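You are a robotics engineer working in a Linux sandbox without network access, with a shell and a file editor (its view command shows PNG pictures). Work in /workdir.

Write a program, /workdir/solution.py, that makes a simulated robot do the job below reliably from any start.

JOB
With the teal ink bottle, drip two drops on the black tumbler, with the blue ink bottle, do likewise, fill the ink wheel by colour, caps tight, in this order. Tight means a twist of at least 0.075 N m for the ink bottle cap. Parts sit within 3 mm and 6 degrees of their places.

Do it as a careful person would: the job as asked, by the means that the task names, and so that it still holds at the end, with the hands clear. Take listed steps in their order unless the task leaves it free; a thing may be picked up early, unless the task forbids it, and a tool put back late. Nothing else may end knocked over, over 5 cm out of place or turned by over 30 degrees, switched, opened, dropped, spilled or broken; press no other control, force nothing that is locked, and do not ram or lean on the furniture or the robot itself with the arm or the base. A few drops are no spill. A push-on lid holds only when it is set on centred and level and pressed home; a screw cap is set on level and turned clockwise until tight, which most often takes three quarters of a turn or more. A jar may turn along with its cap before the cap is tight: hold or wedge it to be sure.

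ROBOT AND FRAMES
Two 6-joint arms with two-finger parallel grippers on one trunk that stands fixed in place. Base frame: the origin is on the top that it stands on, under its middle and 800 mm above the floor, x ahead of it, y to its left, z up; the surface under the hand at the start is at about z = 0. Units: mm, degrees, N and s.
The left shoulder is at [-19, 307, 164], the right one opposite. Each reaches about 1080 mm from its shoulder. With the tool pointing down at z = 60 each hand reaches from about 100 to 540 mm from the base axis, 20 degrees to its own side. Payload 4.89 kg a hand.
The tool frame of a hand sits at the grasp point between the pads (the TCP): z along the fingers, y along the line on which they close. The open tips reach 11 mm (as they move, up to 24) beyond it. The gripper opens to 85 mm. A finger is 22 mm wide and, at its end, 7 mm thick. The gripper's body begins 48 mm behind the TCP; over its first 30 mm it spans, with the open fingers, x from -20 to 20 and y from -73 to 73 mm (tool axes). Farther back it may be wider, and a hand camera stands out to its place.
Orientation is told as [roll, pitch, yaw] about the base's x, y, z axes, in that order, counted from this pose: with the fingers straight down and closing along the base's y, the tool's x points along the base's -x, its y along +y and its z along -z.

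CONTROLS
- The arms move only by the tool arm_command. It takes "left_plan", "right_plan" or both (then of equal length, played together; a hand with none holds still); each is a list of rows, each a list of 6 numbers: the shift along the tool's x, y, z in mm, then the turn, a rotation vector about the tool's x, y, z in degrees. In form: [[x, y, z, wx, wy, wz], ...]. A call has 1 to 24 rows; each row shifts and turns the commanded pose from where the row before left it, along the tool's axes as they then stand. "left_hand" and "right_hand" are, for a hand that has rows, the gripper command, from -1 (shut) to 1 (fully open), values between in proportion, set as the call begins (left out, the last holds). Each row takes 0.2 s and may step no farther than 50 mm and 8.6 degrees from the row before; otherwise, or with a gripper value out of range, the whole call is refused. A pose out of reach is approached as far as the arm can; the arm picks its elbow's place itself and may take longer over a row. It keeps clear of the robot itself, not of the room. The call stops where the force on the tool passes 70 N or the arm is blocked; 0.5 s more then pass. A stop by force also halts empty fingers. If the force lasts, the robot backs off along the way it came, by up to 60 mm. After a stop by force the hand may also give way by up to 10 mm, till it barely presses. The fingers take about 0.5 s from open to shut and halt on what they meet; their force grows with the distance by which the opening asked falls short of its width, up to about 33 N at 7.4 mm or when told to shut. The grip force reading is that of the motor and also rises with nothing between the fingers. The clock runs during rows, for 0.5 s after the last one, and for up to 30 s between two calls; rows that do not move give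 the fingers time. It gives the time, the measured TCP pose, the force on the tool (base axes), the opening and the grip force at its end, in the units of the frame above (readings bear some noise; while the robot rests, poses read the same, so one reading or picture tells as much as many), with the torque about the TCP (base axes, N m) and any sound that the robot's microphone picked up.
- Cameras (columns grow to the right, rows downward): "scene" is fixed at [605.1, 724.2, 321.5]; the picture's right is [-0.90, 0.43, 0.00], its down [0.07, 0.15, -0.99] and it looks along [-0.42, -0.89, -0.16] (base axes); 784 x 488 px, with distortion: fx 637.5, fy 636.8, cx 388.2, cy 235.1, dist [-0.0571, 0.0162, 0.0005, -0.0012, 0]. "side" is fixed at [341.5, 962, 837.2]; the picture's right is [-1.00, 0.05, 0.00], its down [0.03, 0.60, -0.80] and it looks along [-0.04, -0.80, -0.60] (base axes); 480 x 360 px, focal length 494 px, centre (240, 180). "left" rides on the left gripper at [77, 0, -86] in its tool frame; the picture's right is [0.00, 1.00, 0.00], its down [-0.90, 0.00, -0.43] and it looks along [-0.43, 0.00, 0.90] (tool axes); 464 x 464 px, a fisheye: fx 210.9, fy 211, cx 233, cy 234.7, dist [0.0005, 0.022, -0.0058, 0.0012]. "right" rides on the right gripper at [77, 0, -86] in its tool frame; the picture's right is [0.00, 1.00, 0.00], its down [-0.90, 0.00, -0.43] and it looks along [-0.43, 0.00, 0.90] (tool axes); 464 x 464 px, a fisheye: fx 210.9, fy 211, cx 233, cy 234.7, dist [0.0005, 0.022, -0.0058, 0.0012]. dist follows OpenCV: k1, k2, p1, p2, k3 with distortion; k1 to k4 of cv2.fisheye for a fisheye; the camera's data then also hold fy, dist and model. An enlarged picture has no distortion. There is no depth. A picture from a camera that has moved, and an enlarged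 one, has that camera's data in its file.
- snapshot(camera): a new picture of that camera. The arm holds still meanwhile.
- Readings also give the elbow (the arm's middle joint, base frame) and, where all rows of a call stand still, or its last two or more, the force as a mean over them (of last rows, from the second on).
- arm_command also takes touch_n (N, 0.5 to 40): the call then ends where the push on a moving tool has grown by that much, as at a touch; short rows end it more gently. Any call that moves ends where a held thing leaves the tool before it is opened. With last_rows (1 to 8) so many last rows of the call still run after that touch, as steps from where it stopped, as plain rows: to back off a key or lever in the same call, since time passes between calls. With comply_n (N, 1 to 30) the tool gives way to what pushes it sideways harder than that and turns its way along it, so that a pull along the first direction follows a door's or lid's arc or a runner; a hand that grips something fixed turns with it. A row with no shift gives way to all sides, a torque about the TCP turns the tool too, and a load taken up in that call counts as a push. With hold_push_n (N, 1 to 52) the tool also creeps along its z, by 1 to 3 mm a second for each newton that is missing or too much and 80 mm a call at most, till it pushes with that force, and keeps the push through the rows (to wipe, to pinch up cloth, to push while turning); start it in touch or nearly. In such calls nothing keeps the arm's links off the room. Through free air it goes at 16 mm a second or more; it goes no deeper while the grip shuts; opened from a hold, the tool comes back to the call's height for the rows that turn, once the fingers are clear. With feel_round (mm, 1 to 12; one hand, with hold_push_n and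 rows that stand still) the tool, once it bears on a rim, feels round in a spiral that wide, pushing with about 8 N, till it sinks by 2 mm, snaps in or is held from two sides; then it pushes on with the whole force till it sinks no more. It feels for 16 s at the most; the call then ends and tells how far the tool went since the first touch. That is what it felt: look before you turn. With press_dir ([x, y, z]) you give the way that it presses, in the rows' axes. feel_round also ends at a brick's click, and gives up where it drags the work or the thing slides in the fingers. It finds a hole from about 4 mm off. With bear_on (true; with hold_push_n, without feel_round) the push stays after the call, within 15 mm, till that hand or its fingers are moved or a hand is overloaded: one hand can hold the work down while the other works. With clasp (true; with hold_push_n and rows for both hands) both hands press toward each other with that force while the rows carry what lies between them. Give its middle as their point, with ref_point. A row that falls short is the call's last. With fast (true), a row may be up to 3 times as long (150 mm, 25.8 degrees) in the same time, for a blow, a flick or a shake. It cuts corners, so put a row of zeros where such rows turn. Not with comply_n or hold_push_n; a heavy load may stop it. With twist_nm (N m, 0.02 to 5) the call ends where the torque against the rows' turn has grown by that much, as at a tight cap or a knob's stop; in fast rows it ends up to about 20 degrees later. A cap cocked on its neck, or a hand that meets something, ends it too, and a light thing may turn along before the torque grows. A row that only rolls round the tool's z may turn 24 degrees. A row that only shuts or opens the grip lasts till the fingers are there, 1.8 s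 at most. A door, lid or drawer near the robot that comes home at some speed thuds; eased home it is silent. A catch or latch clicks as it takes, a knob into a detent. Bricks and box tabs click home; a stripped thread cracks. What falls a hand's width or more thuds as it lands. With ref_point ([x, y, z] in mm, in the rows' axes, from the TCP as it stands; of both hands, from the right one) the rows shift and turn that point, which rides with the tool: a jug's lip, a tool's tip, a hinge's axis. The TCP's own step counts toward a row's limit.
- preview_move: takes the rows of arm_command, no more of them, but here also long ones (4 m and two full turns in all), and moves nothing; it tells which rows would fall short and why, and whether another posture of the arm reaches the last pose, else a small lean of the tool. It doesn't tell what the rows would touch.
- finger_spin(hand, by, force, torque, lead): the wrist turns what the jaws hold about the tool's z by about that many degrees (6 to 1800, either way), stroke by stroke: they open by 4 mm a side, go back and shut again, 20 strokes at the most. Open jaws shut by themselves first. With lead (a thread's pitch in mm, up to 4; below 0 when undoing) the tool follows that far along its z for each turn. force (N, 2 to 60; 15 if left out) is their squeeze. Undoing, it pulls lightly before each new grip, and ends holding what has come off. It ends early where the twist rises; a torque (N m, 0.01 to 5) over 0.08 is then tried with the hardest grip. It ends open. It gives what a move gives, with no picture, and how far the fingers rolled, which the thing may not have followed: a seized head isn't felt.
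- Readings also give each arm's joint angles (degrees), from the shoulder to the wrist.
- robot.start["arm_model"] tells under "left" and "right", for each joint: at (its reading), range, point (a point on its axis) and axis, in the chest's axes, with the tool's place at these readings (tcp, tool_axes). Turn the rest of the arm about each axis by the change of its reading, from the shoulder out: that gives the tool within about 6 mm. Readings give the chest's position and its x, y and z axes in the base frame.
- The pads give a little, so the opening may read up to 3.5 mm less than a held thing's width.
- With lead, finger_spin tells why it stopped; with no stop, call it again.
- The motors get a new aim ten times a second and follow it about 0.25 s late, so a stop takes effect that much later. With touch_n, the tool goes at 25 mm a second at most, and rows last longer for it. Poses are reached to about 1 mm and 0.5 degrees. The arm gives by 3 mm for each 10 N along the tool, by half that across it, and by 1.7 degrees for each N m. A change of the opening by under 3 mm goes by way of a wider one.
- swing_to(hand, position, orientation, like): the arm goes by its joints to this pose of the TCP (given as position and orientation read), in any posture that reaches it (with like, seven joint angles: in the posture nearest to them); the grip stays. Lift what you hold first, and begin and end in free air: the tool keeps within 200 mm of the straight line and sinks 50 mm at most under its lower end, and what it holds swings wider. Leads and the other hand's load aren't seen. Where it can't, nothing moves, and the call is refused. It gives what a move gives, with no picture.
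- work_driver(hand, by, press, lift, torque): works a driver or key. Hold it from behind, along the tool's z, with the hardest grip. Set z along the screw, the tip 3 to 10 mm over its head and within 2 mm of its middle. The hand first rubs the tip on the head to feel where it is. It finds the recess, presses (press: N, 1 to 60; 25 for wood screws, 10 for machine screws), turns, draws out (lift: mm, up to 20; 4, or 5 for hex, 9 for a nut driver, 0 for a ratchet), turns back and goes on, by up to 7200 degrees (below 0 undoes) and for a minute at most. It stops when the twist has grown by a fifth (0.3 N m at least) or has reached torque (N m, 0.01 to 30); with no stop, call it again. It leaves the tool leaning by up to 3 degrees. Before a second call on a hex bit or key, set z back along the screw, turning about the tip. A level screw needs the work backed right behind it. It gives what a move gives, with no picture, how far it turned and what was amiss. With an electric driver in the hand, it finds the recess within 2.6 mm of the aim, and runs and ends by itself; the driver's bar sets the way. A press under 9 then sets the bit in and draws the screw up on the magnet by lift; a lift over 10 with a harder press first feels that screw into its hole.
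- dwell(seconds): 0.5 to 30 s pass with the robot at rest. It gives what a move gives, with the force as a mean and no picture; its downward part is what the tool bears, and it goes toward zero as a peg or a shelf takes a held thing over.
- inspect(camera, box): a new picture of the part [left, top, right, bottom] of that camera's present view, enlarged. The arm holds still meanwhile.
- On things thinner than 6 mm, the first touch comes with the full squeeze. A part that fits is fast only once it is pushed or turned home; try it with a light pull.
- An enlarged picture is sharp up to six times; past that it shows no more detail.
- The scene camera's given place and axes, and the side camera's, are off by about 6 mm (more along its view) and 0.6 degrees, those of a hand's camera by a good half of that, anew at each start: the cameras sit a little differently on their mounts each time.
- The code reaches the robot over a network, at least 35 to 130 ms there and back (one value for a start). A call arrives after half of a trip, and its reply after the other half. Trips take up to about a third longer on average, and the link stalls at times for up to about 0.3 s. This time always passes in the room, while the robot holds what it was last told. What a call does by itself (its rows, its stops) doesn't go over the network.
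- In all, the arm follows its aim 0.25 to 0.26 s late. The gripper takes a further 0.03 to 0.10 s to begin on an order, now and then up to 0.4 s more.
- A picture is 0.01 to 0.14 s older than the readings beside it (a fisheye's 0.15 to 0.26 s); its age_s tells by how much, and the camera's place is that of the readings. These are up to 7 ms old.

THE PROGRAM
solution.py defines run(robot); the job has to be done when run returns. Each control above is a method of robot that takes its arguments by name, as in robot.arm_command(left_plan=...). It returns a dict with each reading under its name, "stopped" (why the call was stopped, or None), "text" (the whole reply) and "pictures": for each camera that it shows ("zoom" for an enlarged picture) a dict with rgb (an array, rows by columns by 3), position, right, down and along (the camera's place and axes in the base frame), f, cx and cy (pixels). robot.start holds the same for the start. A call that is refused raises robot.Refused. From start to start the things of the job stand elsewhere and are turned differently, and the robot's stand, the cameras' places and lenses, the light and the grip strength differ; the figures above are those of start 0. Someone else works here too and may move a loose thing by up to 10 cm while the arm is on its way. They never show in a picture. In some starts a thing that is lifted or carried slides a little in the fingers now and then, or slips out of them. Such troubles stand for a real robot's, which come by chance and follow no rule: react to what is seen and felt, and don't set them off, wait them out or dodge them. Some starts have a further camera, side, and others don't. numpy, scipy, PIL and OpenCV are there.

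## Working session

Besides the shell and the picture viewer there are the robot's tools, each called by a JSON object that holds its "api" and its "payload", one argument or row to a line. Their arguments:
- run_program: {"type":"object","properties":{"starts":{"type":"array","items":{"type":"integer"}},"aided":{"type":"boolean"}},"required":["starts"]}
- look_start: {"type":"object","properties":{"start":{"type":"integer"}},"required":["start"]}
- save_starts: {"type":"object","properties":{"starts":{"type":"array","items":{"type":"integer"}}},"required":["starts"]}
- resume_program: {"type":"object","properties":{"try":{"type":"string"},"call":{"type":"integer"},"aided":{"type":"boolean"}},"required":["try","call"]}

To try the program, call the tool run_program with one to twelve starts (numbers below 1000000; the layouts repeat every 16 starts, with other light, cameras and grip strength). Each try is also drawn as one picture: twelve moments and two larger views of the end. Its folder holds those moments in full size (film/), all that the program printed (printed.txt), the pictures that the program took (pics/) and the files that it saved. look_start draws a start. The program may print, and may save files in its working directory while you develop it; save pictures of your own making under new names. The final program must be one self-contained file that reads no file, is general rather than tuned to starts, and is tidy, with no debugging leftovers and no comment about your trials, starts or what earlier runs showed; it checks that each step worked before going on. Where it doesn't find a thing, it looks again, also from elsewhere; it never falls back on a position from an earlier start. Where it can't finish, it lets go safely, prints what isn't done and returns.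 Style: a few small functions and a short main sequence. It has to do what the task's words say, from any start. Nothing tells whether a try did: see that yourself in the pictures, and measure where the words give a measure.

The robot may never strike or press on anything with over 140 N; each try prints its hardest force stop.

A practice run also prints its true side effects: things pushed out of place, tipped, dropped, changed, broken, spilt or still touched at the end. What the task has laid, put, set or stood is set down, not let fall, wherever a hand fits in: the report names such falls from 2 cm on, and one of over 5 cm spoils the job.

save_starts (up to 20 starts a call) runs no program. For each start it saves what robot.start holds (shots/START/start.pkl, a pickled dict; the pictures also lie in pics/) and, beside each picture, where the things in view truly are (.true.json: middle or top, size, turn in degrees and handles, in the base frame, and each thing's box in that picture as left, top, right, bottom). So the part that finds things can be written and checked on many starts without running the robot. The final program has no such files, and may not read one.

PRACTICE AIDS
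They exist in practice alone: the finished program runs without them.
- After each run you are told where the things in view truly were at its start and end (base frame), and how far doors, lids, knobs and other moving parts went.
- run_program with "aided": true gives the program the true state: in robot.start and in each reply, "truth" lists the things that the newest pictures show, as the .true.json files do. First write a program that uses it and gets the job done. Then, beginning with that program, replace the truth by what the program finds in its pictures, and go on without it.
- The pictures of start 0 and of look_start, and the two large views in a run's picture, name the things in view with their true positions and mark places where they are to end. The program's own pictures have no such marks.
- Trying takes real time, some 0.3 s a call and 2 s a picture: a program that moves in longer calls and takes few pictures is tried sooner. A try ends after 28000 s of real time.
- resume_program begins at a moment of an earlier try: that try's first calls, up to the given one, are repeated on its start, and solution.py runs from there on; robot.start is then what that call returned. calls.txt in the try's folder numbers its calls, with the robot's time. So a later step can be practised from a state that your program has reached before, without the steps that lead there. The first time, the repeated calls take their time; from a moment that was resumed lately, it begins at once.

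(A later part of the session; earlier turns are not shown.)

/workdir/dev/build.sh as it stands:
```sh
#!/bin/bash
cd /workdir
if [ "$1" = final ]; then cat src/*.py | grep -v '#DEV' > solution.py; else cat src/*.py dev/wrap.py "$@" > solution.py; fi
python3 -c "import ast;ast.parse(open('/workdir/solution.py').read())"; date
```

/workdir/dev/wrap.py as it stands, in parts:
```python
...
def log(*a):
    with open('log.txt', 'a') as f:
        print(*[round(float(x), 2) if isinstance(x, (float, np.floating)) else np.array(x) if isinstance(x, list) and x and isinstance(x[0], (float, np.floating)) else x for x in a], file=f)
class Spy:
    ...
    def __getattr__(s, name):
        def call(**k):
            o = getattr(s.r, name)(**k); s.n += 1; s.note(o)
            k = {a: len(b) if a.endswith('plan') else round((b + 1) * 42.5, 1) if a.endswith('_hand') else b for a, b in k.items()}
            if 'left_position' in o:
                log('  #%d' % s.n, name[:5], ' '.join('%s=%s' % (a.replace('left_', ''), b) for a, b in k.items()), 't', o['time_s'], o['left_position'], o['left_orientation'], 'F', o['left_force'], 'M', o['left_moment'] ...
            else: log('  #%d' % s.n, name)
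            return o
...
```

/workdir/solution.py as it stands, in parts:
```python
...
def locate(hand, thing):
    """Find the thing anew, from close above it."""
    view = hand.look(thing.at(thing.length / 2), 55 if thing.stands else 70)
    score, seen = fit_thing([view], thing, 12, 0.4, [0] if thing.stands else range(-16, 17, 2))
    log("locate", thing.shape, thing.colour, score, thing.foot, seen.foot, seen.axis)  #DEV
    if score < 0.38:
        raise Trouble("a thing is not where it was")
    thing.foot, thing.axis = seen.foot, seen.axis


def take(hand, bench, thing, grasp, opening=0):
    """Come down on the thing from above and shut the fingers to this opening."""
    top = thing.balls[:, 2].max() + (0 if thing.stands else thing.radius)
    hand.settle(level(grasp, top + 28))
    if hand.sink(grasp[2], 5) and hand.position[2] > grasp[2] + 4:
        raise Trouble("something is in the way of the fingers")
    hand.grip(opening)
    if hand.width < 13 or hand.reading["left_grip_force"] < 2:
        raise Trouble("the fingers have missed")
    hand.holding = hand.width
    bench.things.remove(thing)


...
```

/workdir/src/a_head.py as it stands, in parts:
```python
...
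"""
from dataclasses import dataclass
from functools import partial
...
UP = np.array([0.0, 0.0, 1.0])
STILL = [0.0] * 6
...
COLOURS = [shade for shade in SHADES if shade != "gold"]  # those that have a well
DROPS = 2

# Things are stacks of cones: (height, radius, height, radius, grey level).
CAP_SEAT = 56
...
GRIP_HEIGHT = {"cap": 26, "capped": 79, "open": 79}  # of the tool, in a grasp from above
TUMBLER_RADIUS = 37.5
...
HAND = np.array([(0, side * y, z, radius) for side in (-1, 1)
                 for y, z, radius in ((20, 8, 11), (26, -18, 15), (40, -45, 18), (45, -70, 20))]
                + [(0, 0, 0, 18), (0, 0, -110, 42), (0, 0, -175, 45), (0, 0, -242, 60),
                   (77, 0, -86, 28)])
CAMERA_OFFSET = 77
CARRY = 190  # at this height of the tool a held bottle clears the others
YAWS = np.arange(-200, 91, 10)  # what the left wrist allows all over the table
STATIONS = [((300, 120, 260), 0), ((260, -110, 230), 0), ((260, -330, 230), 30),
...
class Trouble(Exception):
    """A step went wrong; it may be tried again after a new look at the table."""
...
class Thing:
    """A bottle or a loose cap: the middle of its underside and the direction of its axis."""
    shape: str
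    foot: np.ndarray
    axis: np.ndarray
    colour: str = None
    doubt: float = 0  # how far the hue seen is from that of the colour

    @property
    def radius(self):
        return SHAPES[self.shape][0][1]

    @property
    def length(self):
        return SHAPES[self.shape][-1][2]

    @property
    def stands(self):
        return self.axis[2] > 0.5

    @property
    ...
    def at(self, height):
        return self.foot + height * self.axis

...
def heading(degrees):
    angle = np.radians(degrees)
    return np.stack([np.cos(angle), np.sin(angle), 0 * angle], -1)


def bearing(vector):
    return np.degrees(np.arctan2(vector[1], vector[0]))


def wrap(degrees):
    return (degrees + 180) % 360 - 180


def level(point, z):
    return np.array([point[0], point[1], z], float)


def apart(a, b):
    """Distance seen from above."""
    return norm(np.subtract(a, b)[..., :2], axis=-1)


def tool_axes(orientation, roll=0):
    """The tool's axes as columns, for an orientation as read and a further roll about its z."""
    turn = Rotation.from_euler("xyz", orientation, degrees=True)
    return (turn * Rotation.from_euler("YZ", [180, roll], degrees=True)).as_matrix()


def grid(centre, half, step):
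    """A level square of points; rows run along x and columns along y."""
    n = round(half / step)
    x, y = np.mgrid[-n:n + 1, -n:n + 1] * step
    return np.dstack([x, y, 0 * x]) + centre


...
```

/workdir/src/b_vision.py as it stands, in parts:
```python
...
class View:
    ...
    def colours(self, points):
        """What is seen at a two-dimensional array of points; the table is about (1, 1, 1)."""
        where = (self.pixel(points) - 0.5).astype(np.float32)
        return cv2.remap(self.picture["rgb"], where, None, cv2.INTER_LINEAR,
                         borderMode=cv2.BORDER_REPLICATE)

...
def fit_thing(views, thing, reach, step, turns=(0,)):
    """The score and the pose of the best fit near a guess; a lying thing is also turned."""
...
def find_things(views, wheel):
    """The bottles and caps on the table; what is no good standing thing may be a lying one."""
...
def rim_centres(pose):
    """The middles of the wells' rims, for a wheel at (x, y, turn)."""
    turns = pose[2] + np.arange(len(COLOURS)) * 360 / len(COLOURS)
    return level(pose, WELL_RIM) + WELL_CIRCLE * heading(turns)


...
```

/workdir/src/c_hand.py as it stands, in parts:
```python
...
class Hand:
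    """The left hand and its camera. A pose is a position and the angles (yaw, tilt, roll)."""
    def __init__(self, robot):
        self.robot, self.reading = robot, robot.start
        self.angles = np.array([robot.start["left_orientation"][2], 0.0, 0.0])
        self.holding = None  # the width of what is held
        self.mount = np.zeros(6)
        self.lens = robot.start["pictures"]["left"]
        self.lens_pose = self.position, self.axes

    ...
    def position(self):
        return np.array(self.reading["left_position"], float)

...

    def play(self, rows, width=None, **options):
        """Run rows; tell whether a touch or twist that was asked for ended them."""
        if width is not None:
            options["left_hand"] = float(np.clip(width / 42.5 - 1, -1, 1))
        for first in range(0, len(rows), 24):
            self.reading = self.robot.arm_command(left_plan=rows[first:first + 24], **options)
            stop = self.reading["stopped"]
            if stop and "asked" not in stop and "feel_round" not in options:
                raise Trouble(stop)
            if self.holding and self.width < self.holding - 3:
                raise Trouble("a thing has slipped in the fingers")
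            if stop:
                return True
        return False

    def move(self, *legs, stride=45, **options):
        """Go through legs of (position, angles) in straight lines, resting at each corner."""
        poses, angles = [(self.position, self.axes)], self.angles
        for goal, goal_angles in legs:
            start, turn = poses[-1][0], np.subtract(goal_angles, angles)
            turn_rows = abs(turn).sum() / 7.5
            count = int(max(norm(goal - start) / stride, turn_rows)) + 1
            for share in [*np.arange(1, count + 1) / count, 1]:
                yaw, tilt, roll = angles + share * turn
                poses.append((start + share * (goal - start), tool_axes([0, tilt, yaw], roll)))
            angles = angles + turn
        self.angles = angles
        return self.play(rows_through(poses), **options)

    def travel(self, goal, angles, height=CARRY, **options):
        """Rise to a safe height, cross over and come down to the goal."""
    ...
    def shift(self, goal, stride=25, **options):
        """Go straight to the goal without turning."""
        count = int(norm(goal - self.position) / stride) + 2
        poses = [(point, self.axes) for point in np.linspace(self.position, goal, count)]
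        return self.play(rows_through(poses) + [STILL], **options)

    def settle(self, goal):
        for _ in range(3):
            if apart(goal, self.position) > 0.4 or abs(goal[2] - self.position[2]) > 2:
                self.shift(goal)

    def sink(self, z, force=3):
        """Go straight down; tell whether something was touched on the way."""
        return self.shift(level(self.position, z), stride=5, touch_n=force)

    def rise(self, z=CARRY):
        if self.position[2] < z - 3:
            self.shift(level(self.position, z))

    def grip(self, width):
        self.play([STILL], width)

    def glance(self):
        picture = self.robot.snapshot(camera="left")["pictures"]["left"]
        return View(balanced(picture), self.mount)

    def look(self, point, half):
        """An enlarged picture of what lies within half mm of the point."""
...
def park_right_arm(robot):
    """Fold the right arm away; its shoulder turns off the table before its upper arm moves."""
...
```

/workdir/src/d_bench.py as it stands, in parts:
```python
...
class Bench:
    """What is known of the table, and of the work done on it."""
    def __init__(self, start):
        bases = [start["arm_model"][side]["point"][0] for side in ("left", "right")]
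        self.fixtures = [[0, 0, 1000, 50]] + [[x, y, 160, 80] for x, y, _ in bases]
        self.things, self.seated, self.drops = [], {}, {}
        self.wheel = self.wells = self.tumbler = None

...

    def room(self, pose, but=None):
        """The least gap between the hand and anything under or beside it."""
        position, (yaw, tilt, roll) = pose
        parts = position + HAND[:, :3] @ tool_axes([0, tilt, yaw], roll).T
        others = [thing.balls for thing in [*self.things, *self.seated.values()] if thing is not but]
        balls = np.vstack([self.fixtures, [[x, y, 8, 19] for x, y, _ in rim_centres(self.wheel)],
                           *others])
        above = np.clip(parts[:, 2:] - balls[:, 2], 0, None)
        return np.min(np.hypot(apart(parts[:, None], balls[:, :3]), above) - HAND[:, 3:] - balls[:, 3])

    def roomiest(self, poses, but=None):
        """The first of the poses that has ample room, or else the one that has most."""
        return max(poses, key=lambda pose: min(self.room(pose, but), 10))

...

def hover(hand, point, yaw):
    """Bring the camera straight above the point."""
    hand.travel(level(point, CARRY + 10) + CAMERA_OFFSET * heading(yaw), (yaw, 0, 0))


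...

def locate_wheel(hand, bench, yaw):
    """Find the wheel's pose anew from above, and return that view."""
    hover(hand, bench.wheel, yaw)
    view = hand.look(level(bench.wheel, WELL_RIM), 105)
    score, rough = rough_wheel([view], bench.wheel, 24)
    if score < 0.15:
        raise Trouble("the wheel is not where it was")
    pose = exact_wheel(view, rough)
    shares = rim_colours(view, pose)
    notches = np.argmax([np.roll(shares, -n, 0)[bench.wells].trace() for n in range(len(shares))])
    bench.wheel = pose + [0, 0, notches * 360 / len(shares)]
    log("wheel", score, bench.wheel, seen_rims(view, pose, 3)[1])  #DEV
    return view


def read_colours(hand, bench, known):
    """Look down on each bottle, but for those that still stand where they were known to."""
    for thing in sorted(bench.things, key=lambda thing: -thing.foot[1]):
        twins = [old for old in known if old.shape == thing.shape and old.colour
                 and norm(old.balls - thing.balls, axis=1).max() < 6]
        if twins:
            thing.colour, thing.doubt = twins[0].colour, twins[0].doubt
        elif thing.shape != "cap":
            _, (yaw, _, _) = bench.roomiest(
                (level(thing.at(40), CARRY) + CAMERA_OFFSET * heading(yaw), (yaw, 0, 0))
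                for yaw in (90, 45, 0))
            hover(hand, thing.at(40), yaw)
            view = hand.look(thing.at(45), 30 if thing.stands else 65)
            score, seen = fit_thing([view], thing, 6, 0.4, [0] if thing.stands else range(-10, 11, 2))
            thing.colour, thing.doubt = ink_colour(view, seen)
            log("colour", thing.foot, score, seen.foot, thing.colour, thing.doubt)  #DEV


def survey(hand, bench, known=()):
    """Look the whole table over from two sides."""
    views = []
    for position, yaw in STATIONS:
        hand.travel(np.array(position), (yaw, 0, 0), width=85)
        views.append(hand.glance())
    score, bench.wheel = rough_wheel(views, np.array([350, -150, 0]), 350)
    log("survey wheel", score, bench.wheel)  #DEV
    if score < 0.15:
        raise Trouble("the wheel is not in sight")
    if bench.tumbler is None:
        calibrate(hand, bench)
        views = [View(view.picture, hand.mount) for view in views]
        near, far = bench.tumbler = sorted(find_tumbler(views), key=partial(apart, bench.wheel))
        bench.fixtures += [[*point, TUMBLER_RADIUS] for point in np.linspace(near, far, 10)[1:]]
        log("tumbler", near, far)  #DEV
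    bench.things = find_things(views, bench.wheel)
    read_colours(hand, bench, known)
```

```bash
cd /workdir && python3 - <<'E'
p='src/a_head.py'; s=open(p).read()
s=s.replace("from dataclasses import dataclass","from dataclasses import dataclass, replace")
s=s.replace('DROPS = 2\n','INKS, DROPS = ("teal", "blue"), 2\n')
s=s.replace('''def grid(centre''','''def posed(angles):
    yaw, tilt, roll = angles
    return tool_axes([0, tilt, yaw], roll)


def grid(centre''')
s=s.replace('''CAMERA_OFFSET = 77
''','''CAMERA_OFFSET = 77
AISLE = -20  # the yaw at which a low hand fits between the tumbler and the wheel
''')
open(p,'w').write(s)

p='src/c_hand.py'; s=open(p).read()
s=s.replace('''        self.holding = None  # the width of what is held
''','''        self.held, self.held_width = None, 0  # the held thing is told in the tool frame
''')
s=s.replace("if self.holding and self.width < self.holding - 3:","if self.held and self.width < self.held_width - 3:")
s=s.replace('''                yaw, tilt, roll = angles + share * turn
                poses.append((start + share * (goal - start), tool_axes([0, tilt, yaw], roll)))
''','''                poses.append((start + share * (goal - start), posed(angles + share * turn)))
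''')
s=s.replace('''        for _ in range(3):
            if apart(goal, self.position) > 0.4 or abs(goal[2] - self.position[2]) > 2:''','''        for _ in range(2):
            if apart(goal, self.position) > 0.7 or abs(goal[2] - self.position[2]) > 3:''')
s=s.replace('''    def play(self''','''    @property
    def squeeze(self):
        return self.reading["left_grip_force"]

    def play(self''')
s=s.replace('''    def glance(self):''','''    def hold(self, thing):
        """Note how a thing lies in the fingers, which have centred it between them."""
        foot = (thing.foot - self.position) @ self.axes * [1, 0, 1]
        self.held, self.held_width = replace(thing, foot=foot, axis=thing.axis @ self.axes), self.width

    def release(self, play=7):
        self.held = None
        self.grip(self.width + play)

    def glance(self):''')
open(p,'w').write(s)

p='src/d_bench.py'; s=open(p).read()
a=s.index("    def room(self"); b=s.index("def hover")
s=s[:a]+'''    def room(self, position, angles, but=None):
        """The least gap between the hand and anything under or beside it; 10 mm is ample."""
        parts = position + HAND[:, :3] @ posed(angles).T
        others = [thing.balls for thing in [*self.things, *self.seated.values()] if thing is not but]
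        balls = np.vstack([self.fixtures, [[x, y, 8, 19] for x, y, _ in rim_centres(self.wheel)],
                           *others])
        above = np.clip(parts[:, 2:] - balls[:, 2], 0, None)
        gaps = np.hypot(apart(parts[:, None], balls[:, :3]), above) - HAND[:, 3:] - balls[:, 3]
        return min(gaps.min(), 10)

    def roomy_angles(self, position, near, yaws=YAWS, but=None):
        """Angles for a hand that points down: with most room, and near to a given yaw."""
        choice = [(yaw, 0, 0) for yaw in sorted(yaws, key=lambda yaw: abs(yaw - near))]
        return max(choice, key=lambda angles: self.room(position, angles, but))

    def free_spot(self, *grasps):
        """A place on the bare table with room for each grasp (offset, angles)."""
        middle = level(self.tumbler[0], 0) + [-165, -35, 0]
        spots = sorted(grid(middle + [30, 0, 0], 90, 10).reshape(-1, 3), key=partial(apart, middle))
        return max(spots, key=lambda spot: min(self.room(spot + offset, angles)
                                               for offset, angles in grasps))


'''+s[b:]
s=s.replace("[[0, 0, 1000, 50]] +","[[0, 0, 1000, 45], [30, 0, 60, 50]] +")
s=s.replace("self.things, self.seated, self.drops = [], {}, {}","self.things, self.seated, self.drops, self.tight = [], {}, [], set()")
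s=s.replace("def locate_wheel(hand, bench, yaw):","def locate_wheel(hand, bench):").replace("hover(hand, bench.wheel, yaw)","hover(hand, bench.wheel, hand.angles[0])")
s=s.replace('''            _, (yaw, _, _) = bench.roomiest(
                (level(thing.at(40), CARRY) + CAMERA_OFFSET * heading(yaw), (yaw, 0, 0))
                for yaw in (90, 45, 0))
            hover(hand, thing.at(40), yaw)
''','''            hover(hand, thing.at(40), 70)
''')
s=s.replace("def survey(hand, bench, known=()):","def survey(hand, bench):")
s=s.replace("    bench.things = find_things(views, bench.wheel)\n","    known, bench.things = bench.things, find_things(views, bench.wheel)\n")
open(p,'w').write(s)

p='src/b_vision.py'; s=open(p).read()
s+='''

def inked(view, top):
    """Which points of the tumbler's surface, round a point on its top, show teal or blue."""
    points = grid(0, 30, 0.5)[:, 30:-30]
    points[..., 2] = np.sqrt(TUMBLER_RADIUS ** 2 - points[..., 0] ** 2) - TUMBLER_RADIUS
    red, _, blue = np.moveaxis(cv2.GaussianBlur(view.colours(top + points), (0, 0), 1.5), -1, 0)
    return blue > 1.7 * red + 0.04
'''
open(p,'w').write(s)
E
cat > src/e_handling.py <<'E'


# ---------------------------------------------------------------- taking and setting down

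def locate(hand, thing, angles, opening):
    """Go near the thing and find it anew."""
    middle = thing.at(thing.length / 2)
    hand.travel(level(middle - 90 * posed(angles)[:, 2], 135), angles, width=opening)
    view = hand.look(middle, 55 if thing.stands else 70)
    score, seen = fit_thing([view], thing, 12, 0.4, [0] if thing.stands else range(-16, 17, 2))
    log("locate", thing.shape, thing.colour, score, thing.foot, seen.foot, seen.axis)  #DEV
    if score < 0.38:
        raise Trouble("a thing is not where it was")
    thing.foot, thing.axis = seen.foot, seen.axis


def straddle(hand, thing, grasp):
    """Lower the open fingers on both sides of the thing."""
    top = thing.at(thing.length)[2] + (0 if thing.stands else thing.radius)
    hand.settle(level(grasp, top + 28))
    if hand.sink(grasp[2], 5) and hand.position[2] > grasp[2] + 4:
        raise Trouble("something is in the way of the fingers")


def lift(hand, bench, thing):
    if hand.width < 13 or hand.squeeze < 2:
        raise Trouble("the fingers have missed")
    hand.hold(thing)
    bench.things.remove(thing)
    hand.rise()


def take(hand, bench, thing, grasp):
    straddle(hand, thing, grasp)
    hand.grip(0)
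    lift(hand, bench, thing)


def pick(hand, bench, thing):
    """Lift a thing by its top, standing it up first if it lies."""
    if not thing.stands:
        thing = stand_up(hand, bench, thing)
    height = GRIP_HEIGHT[thing.shape]
    locate(hand, thing, bench.roomy_angles(thing.at(height), hand.angles[0], but=thing), 35)
    take(hand, bench, thing, thing.at(height))


def lower(hand, foot, angles, margin):
    """Lower the held thing's foot on a point till it touches; tell how far above that it is."""
    goal = foot - posed(angles) @ hand.held.foot
    hand.travel(goal + margin * UP, angles)
    hand.settle(goal + margin * UP)
    if not hand.sink(goal[2] - 7):
        raise Trouble("the held thing has touched nothing")
    return hand.position[2] - goal[2]


def set_down(hand, bench, foot, angles, margin=22):
    """Set the held thing on the table and return it."""
    lower(hand, foot, angles, margin)
    thing = replace(hand.held, foot=foot, axis=hand.axes @ hand.held.axis)
    thing.axis = UP if thing.stands else heading(bearing(thing.axis))
    bench.things.append(thing)
    hand.release(16)
    hand.rise(135)
    return thing


def stand_up(hand, bench, thing):
    """Lay a lying thing where there is room, take it with a leaning hand and swing it upright."""
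    along = 22 if thing.shape == "cap" else 35
    middle = 7 if thing.shape == "cap" else 28
    yaws = [yaw for yaw in bearing(thing.axis) + np.array([-360, -180, 0, 180])
            if YAWS[0] <= yaw <= YAWS[-1]]
    yaw = bench.roomy_angles(level(thing.at(middle), 26), 0, yaws, but=thing)[0]
    locate(hand, thing, (yaw, 0, 0), 44)
    yaw += wrap(2 * (bearing(thing.axis) - yaw)) / 2
    hand.move((level(thing.at(middle), 120), (yaw, 0, 0)))
    take(hand, bench, thing, level(thing.at(middle), 26))

    lay = (AISLE if hand.held.axis[0] > 0 else AISLE - 180, 0, 0)
    leaning, upright = (AISLE, -30, 0), (AISLE, 60, 0)
    spot = bench.free_spot((26 * UP, lay), (26 * UP, leaning), (along * UP, upright))
    thing = set_down(hand, bench, level(spot + along * heading(AISLE), thing.radius), lay)
    locate(hand, thing, (AISLE, 0, 0), 44)
    hand.move((level(thing.at(along), 135), (bearing(-thing.axis), *leaning[1:])))
    take(hand, bench, thing, level(thing.at(along), 26))
    return set_down(hand, bench, spot, upright)


def let_go(hand, bench):
    """Free the hand safely, whatever it was doing."""
    if hand.angles[2]:
        hand.move((hand.position + 30 * UP, (*hand.angles[:2], 0)))
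    if hand.held and hand.width > 4:
        hand.held_width = 0
        angles = (AISLE, *hand.angles[1:])
        hand.rise(CARRY + 30)
        set_down(hand, bench, bench.free_spot((-posed(angles) @ hand.held.foot, angles)), angles, 45)
    hand.release()
    hand.rise()
E
cat > src/f_job.py <<'E'


# ---------------------------------------------------------------- the steps of the job

def hold_gently(hand):
    """Close on a bottle's body hard enough to lift it and no harder; return the opening asked."""
    opening = 26
    for _ in range(6):
        hand.grip(opening)
        if 3.2 < hand.squeeze < 6.2:
            return opening
        opening += (hand.squeeze - 4.7) / 7
        hand.grip(34)
    raise Trouble("the fingers find no gentle hold")


def squeeze_drop(hand, top, opening):
    """Squeeze little by little till a new blot shows under the nozzle; return the opening asked."""
    before, squeeze = ndimage.binary_dilation(inked(hand.look(top, 40), top), iterations=2), hand.squeeze
    for opening in np.arange(opening - 0.2, 16, -0.2):
        hand.play([STILL] * 2, opening)
        if hand.squeeze > squeeze + 1:
            squeeze = hand.squeeze
            new = inked(hand.look(top, 40), top) & ~before
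            log("blot", new.sum(), squeeze)  #DEV
            if new.sum() > 60:
                return opening
    raise Trouble("no drop has come")


def drip(hand, bench, ink):
    """Take the bottle out of the crowd, hold it from the side and turn it over the tumbler."""
    side, reach = (AISLE, 70, 0), level(5 * heading(AISLE), 32)
    pick(hand, bench, bench.bottle(ink))
    bottle = set_down(hand, bench, bench.free_spot((reach, side)), (AISLE, 0, 0))
    locate(hand, bottle, side, 46)
    straddle(hand, bottle, bottle.foot + reach)
    opening = hold_gently(hand)
    lift(hand, bench, bottle)

    near, far = bench.tumbler
    yaw = bearing(far - near) - 90
    upright, over = (yaw, 70, 0), (yaw, 70, 168)
    while bench.drops.count(ink) < DROPS:
        top = near + (50 + 30 * len(bench.drops)) * heading(yaw + 90) + TUMBLER_RADIUS * UP
        goal = top + level(11 * heading(yaw), 55) - posed(over) @ hand.held.at(bottle.length)
        if not hand.angles[2]:
            hand.travel(goal + 30 * UP, upright)
        hand.move((goal, over), (goal, over), stride=20)
        opening = squeeze_drop(hand, top, opening)
        bench.drops.append(ink)
    hand.move((hand.position + 30 * UP, upright))
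    hand.glance()  #DEV
    set_down(hand, bench, bench.free_spot((reach, side)), side)


def seat(hand, bench, colour):
    """Stand a bottle in the well of its colour."""
    pick(hand, bench, bench.bottle(colour))
    locate_wheel(hand, bench)
    well = bench.well(colour)
    angles = bench.roomy_angles(well + GRIP_HEIGHT["capped"] * UP, hand.angles[0])
    short = lower(hand, well, angles, 32)
    floor = hand.position[2] - short
    log("seat", colour, short)  #DEV
    if short > 3:
        hand.play([STILL] * 2, hold_push_n=8, feel_round=4)
    if hand.position[2] > floor + 9:
        raise Trouble(f"the {colour} bottle does not go into its well")
    bench.seated[colour] = replace(hand.held, foot=well, axis=UP)
    hand.release()


def set_cap(hand, bench, colour):
    """Set a loose cap on a bottle in the wheel and start its thread."""
    caps = [thing for thing in bench.things if thing.shape == "cap"]
    if not caps:
        raise Trouble("no loose cap is in sight")
    pick(hand, bench, max(caps, key=lambda cap: (cap.stands, cap.foot[1])))
    locate_wheel(hand, bench)
    short = lower(hand, bench.well(colour) + CAP_SEAT * UP, (YAWS[-1], 0, 0), 42)
    home = hand.position[2] - short
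    log("cap", colour, short)  #DEV
    hand.play([STILL] * 2, hold_push_n=8, feel_round=3)
    log("cap", colour, hand.position[2] - home)  #DEV
    if hand.position[2] > home + 6:
        raise Trouble("the cap does not go on its neck")
    hand.held, bench.seated[colour].shape = None, "capped"
    turn(hand, 230, hold_push_n=10)
    hand.release()
    hand.rise(level(hand.position, 0)[2] + 108)


def turn(hand, degrees, **options):
    """Turn clockwise about the tool's axis; tell whether the twist asked for was met."""
    met = hand.play([STILL] * 4 + [[0, 0, 0, 0, 0, degrees / 20]] * 20, **options)
    yaw = hand.angles[0] - degrees / 2
    hand.angles = np.array([yaw + wrap(hand.reading["left_orientation"][2] - yaw), 0, 0])
    return met


def tighten(hand, bench, colour):
    """Bear down on the cap's collar, so that the bottle cannot turn along, and twist the cap."""
    locate_wheel(hand, bench)
    well = bench.well(colour)
    for _ in range(4):
        hand.travel(level(well, 112), (YAWS[-1], 0, 0), 112 if hand.position[2] < 120 else 150, width=24)
        hand.settle(level(well, 112))
        hand.grip(15)
        hand.sink(98)
        hand.grip(0)
        hand.play([STILL] * 4, hold_push_n=40, bear_on=True)
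        met = turn(hand, 160, hold_push_n=40, twist_nm=0.13)
        log("tight", colour, met, hand.position[2])  #DEV
        hand.shift(hand.position + 3 * UP, width=24)
        if met:
            bench.tight.add(colour)
            return
    raise Trouble(f"the cap of the {colour} bottle does not get tight")


def work(hand, bench):
    """Do what is left of the job."""
    survey(hand, bench)
    for ink in INKS:
        if bench.drops.count(ink) < DROPS:
            drip(hand, bench, ink)
    bottles = [bench.bottle(colour) for colour in COLOURS if colour not in bench.seated]
    for bottle in sorted(bottles, key=lambda bottle: (not bottle.stands, -bottle.foot[1])):
        seat(hand, bench, bottle.colour)
    for colour in [colour for colour in COLOURS if bench.seated[colour].shape == "open"]:
        set_cap(hand, bench, colour)
    for colour in COLOURS:
        if colour not in bench.tight:
            tighten(hand, bench, colour)
    locate_wheel(hand, bench)


def run(robot):
    robot = Spy(robot)  #DEV
    hand, bench = Hand(robot), Bench(robot.start)
    hand.travel(np.array([400, 0, 300]), (0, 0, 0), 300)
    park_right_arm(robot)
    for _ in range(3):
        try:
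            work(hand, bench)
            return
        except (Trouble, robot.Refused) as trouble:
            print(trouble)
            log("TROUBLE", trouble)  #DEV
            let_go(hand, bench)
E
sed -i "s/log('  #%d' % s.n, name\[:5\]/log('  #%d' % s.n, name[:5]/" dev/wrap.py
dev/build.sh
```

```text
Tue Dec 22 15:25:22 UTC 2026
```

{"api": "run_program", "payload": {
  "starts": [32,33,35,44],
  "aided": true
}}

```text
start 32: the program ran to its end; ended at 904 s after 545 calls; force stops 0; side effects: none; picture: runs/023_start32/film.png
truly, at the start (base frame, mm): teal ink bottle middle [211.0, -151.0, 43.0], turned -71.0 degrees; black tumbler middle [350.0, 185.0, 96.0], turned 0.0 degrees; blue ink bottle middle [211.0, -208.0, 43.0], turned -70.0 degrees; red ink bottle middle [246.0, -96.0, 43.0], turned -132.0 degrees; orange ink bottle middle [275.0, -162.0, 43.0], turned -58.0 degrees; yellow ink bottle middle [385.0, -276.0, 43.0], turned -60.0 degrees; green ink bottle middle [269.0, -225.0, 43.0], turned -76.0 degrees; purple ink bottle middle [206.0, -267.0, 43.0], turned -97.0 degrees; pink ink bottle middle [209.0, -364.0, 43.0], turned -131.0 degrees; white ink bottle middle [179.0, -63.0, 43.0], turned -83.0 degrees; ink bottle cap middle [162.0, -125.0, 17.0], turned -90.0 degrees; ink bottle cap middle [162.0, -183.0, 17.0], turned -90.0 degrees; alcohol spray bottle trigger middle [649.0, -500.0, 180.0], turned to -0.0 degrees (shut 0.0, open 20.0); white tumbler middle [675.0, -389.0, 285.0], turned -90.0 degrees; pink foam arm middle [675.0, -385.0, 175.0], turned -90.0 degrees; lid middle [535.0, -130.0, 83.0], turned -65.0 degrees
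truly, at the end (base frame, mm): teal ink bottle middle [471.0, -173.0, 55.0], turned -159.0 degrees; black tumbler middle [350.0, 184.0, 96.0], turned 0.0 degrees; blue ink bottle middle [446.0, -202.0, 55.0], turned -82.0 degrees; red ink bottle middle [375.0, -115.0, 55.0], turned -95.0 degrees; orange ink bottle middle [409.0, -96.0, 55.0], turned -61.0 degrees; yellow ink bottle middle [447.0, -104.0, 55.0], turned -92.0 degrees; green ink bottle middle [471.0, -134.0, 55.0], turned -64.0 degrees; purple ink bottle middle [407.0, -208.0, 55.0], turned -91.0 degrees; pink ink bottle middle [374.0, -188.0, 55.0], turned 14.0 degrees; white ink bottle middle [361.0, -152.0, 55.0], turned -89.0 degrees; ink bottle cap middle [471.0, -173.0, 85.0], turned 59.0 degrees; ink bottle cap middle [446.0, -202.0, 85.0], turned 128.0 degrees; ink bottle cap middle [409.0, -96.0, 85.0], turned -61.0 degrees; ink bottle cap middle [447.0, -104.0, 85.0], turned -92.0 degrees; ink bottle cap middle [375.0, -115.0, 85.0], turned -95.0 degrees; ink bottle cap middle [471.0, -134.0, 85.0], turned -64.0 degrees
truly, parts that move: alcohol spray bottle trigger turns from 0 (shut) to 20 (open) degrees: -0 at the start, -0 to -0 on the way, -0 at the end; heat gun switch slides from 0 (shut) to 16 (open) mm: 0 at the start, 0 to 0 on the way, 0 at the end; dial turns from 0 (shut) to 355 (open) degrees: 0 at the start, 0 to 0 on the way, 0 at the end; drive socket turns from 0 (shut) to 360 (open) degrees: 3168.2 at the start, 3168.2 to 5922.4 on the way, 5922.4 at the end
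no drop has come
a thing is not where it was

start 33: the program ran to its end; ended at 666 s after 373 calls; force stops 0; side effects: none; picture: runs/023_start33/film.png
truly, at the start (base frame, mm): teal ink bottle middle [226.0, -184.0, 43.0], turned -64.0 degrees; black tumbler middle [350.0, 135.0, 96.0], turned 0.0 degrees; blue ink bottle middle [212.0, -242.0, 43.0], turned -76.0 degrees; red ink bottle middle [305.0, -138.0, 43.0], turned 169.0 degrees; orange ink bottle middle [290.0, -211.0, 43.0], turned -80.0 degrees; yellow ink bottle middle [347.0, -312.0, 43.0], turned -107.0 degrees; green ink bottle middle [419.0, -337.0, 43.0], turned -70.0 degrees; purple ink bottle middle [237.0, -315.0, 43.0], turned -82.0 degrees; pink ink bottle middle [163.0, -322.0, 43.0], turned -93.0 degrees; white ink bottle middle [192.0, -119.0, 43.0], turned -79.0 degrees; ink bottle cap middle [174.0, -164.0, 17.0], turned -83.0 degrees; ink bottle cap middle [166.0, -212.0, 17.0], turned -96.0 degrees; lid middle [535.0, -180.0, 83.0], turned -65.0 degrees; dial middle [550.0, -120.0, 48.0], turned to 0.0 degrees (shut 0.0, open 355.0); ink bottle cap middle [237.0, -315.0, 73.0], turned -82.0 degrees; ink bottle cap middle [163.0, -322.0, 73.0], turned -93.0 degrees
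truly, at the end (base frame, mm): teal ink bottle middle [470.0, -220.0, 55.0], turned -154.0 degrees; black tumbler middle [350.0, 134.0, 96.0], turned 176.0 degrees; blue ink bottle middle [444.0, -249.0, 55.0], turned 111.0 degrees; red ink bottle middle [372.0, -163.0, 55.0], turned -152.0 degrees; orange ink bottle middle [407.0, -145.0, 55.0], turned -65.0 degrees; yellow ink bottle middle [445.0, -151.0, 55.0], turned -107.0 degrees; green ink bottle middle [470.0, -181.0, 55.0], turned -58.0 degrees; purple ink bottle middle [405.0, -256.0, 55.0], turned -82.0 degrees; pink ink bottle middle [373.0, -237.0, 55.0], turned 27.0 degrees; white ink bottle middle [358.0, -200.0, 55.0], turned -64.0 degrees; ink bottle cap middle [183.0, -16.0, 17.0], turned -43.0 degrees; ink bottle cap middle [166.0, -212.0, 17.0], turned -96.0 degrees; ink bottle cap middle [372.0, -163.0, 85.0], turned -152.0 degrees; turner arm middle [350.0, 244.0, 96.0], turned 177.0 degrees; ink bottle cap middle [358.0, -200.0, 85.0], turned -64.0 degrees; ink bottle cap middle [407.0, -145.0, 85.0], turned -65.0 degrees
truly, parts that move: dial turns from 0 (shut) to 355 (open) degrees: 0 at the start, 0 to 0 on the way, 0 at the end; drive socket turns from 0 (shut) to 360 (open) degrees: 512 at the start, 512 to 7313 on the way, 7313 at the end
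the fingers find no gentle hold
a thing is not where it was
the cap does not go on its neck

start 35: the program ran to its end; ended at 399 s after 270 calls; force stops 0; side effects: none; picture: runs/023_start35/film.png
truly, at the start (base frame, mm): teal ink bottle middle [211.0, -201.0, 43.0], turned -71.0 degrees; black tumbler middle [350.0, 135.0, 96.0], turned 0.0 degrees; blue ink bottle middle [229.0, -267.0, 43.0], turned 103.0 degrees; red ink bottle middle [285.0, -148.0, 43.0], turned -112.0 degrees; orange ink bottle middle [380.0, -323.0, 43.0], turned -82.0 degrees; yellow ink bottle middle [302.0, -270.0, 43.0], turned -87.0 degrees; green ink bottle middle [256.0, -326.0, 43.0], turned -86.0 degrees; purple ink bottle middle [201.0, -318.0, 43.0], turned -85.0 degrees; pink ink bottle middle [186.0, -387.0, 43.0], turned -52.0 degrees; white ink bottle middle [183.0, -105.0, 43.0], turned -110.0 degrees; ink bottle cap middle [162.0, -175.0, 17.0], turned -90.0 degrees; ink bottle cap middle [162.0, -243.0, 17.0], turned -93.0 degrees; ink bottle cap middle [299.0, -397.0, 73.0], turned -106.0 degrees; ink bottle cap middle [256.0, -326.0, 73.0], turned -86.0 degrees; ink bottle cap middle [186.0, -387.0, 73.0], turned -52.0 degrees; ink bottle cap middle [201.0, -318.0, 73.0], turned -85.0 degrees
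truly, at the end (base frame, mm): teal ink bottle middle [178.0, -13.0, 43.0], turned -160.0 degrees; black tumbler middle [350.0, 134.0, 96.0], turned 179.0 degrees; blue ink bottle middle [210.0, -35.0, 43.0], turned -98.0 degrees; red ink bottle middle [285.0, -148.0, 43.0], turned -112.0 degrees; orange ink bottle middle [380.0, -323.0, 43.0], turned -82.0 degrees; yellow ink bottle middle [302.0, -270.0, 43.0], turned -87.0 degrees; green ink bottle middle [256.0, -326.0, 43.0], turned -86.0 degrees; purple ink bottle middle [201.0, -318.0, 43.0], turned -85.0 degrees; pink ink bottle middle [186.0, -387.0, 43.0], turned -52.0 degrees; white ink bottle middle [183.0, -105.0, 43.0], turned -110.0 degrees; ink bottle cap middle [162.0, -175.0, 17.0], turned -90.0 degrees; ink bottle cap middle [162.0, -243.0, 17.0], turned -93.0 degrees; turner arm middle [350.0, 245.0, 96.0], turned 179.0 degrees; parchment sheet middle [366.0, 90.0, 1.0], its own corners [[202.0, 272.0, 0.0], [226.0, -112.0, 5.0], [530.0, -93.0, 5.0], [506.0, 291.0, 0.0]], 100% lying open; stir stick middle [555.0, 117.0, 1.0], turned -92.0 degrees; drive socket middle [350.0, 403.0, 96.0], turned to 6119.3 degrees (shut 0.0, open 360.0)
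truly, parts that move: drive socket turns from 0 (shut) to 360 (open) degrees: 572.2 at the start, 572.2 to 6119.3 on the way, 6119.3 at the end
no drop has come
the pink bottle is not in sight
the pink bottle is not in sight

start 44: the program ran to its end; ended at 900 s after 491 calls; force stops 0; side effects: none; picture: runs/023_start44/film.png
truly, at the start (base frame, mm): teal ink bottle middle [215.0, -200.0, 43.0], turned -72.0 degrees; black tumbler middle [350.0, 135.0, 96.0], turned 0.0 degrees; blue ink bottle middle [206.0, -254.0, 43.0], turned -70.0 degrees; red ink bottle middle [297.0, -142.0, 43.0], turned -142.0 degrees; orange ink bottle middle [274.0, -198.0, 43.0], turned -85.0 degrees; yellow ink bottle middle [345.0, -324.0, 43.0], turned -14.0 degrees; green ink bottle middle [290.0, -264.0, 43.0], turned -96.0 degrees; purple ink bottle middle [207.0, -316.0, 43.0], turned -89.0 degrees; pink ink bottle middle [238.0, -409.0, 13.0], turned -93.0 degrees; white ink bottle middle [232.0, -142.0, 43.0], turned -84.0 degrees; ink bottle cap middle [167.0, -173.0, 17.0], turned -91.0 degrees; ink bottle cap middle [157.0, -229.0, 17.0], turned -90.0 degrees; ink bottle cap middle [297.0, -142.0, 73.0], turned -142.0 degrees; white tumbler middle [675.0, -439.0, 285.0], turned -90.0 degrees; alcohol spray bottle trigger middle [649.0, -550.0, 180.0], turned to -0.0 degrees (shut 0.0, open 20.0); heat gun switch middle [368.0, -563.0, 49.0], slid to 0.0 (shut 0.0, open 16.0)
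truly, at the end (base frame, mm): teal ink bottle middle [471.0, -221.0, 55.0], turned -156.0 degrees; black tumbler middle [350.0, 134.0, 96.0], turned 180.0 degrees; blue ink bottle middle [446.0, -251.0, 55.0], turned -47.0 degrees; red ink bottle middle [375.0, -164.0, 55.0], turned -152.0 degrees; orange ink bottle middle [409.0, -145.0, 55.0], turned -63.0 degrees; yellow ink bottle middle [447.0, -152.0, 55.0], turned -21.0 degrees; green ink bottle middle [472.0, -182.0, 55.0], turned -91.0 degrees; purple ink bottle middle [408.0, -257.0, 55.0], turned -91.0 degrees; pink ink bottle middle [374.0, -237.0, 55.0], turned -90.0 degrees; white ink bottle middle [361.0, -201.0, 55.0], turned -30.0 degrees; ink bottle cap middle [471.0, -221.0, 85.0], turned 40.0 degrees; ink bottle cap middle [446.0, -251.0, 85.0], turned 139.0 degrees; ink bottle cap middle [409.0, -145.0, 85.0], turned -63.0 degrees; ink bottle cap middle [447.0, -152.0, 85.0], turned -21.0 degrees; ink bottle cap middle [375.0, -164.0, 85.0], turned -152.0 degrees; ink bottle cap middle [472.0, -182.0, 85.0], turned -91.0 degrees
truly, parts that move: alcohol spray bottle trigger turns from 0 (shut) to 20 (open) degrees: -0 at the start, -0 to -0 on the way, -0 at the end; heat gun switch slides from 0 (shut) to 16 (open) mm: 0 at the start, 0 to 0 on the way, 0 at the end; drive socket turns from 0 (shut) to 360 (open) degrees: 605.9 at the start, 605.9 to 8972.2 on the way, 8972.2 at the end
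a thing is not where it was
a thing has slipped in the fingers
```

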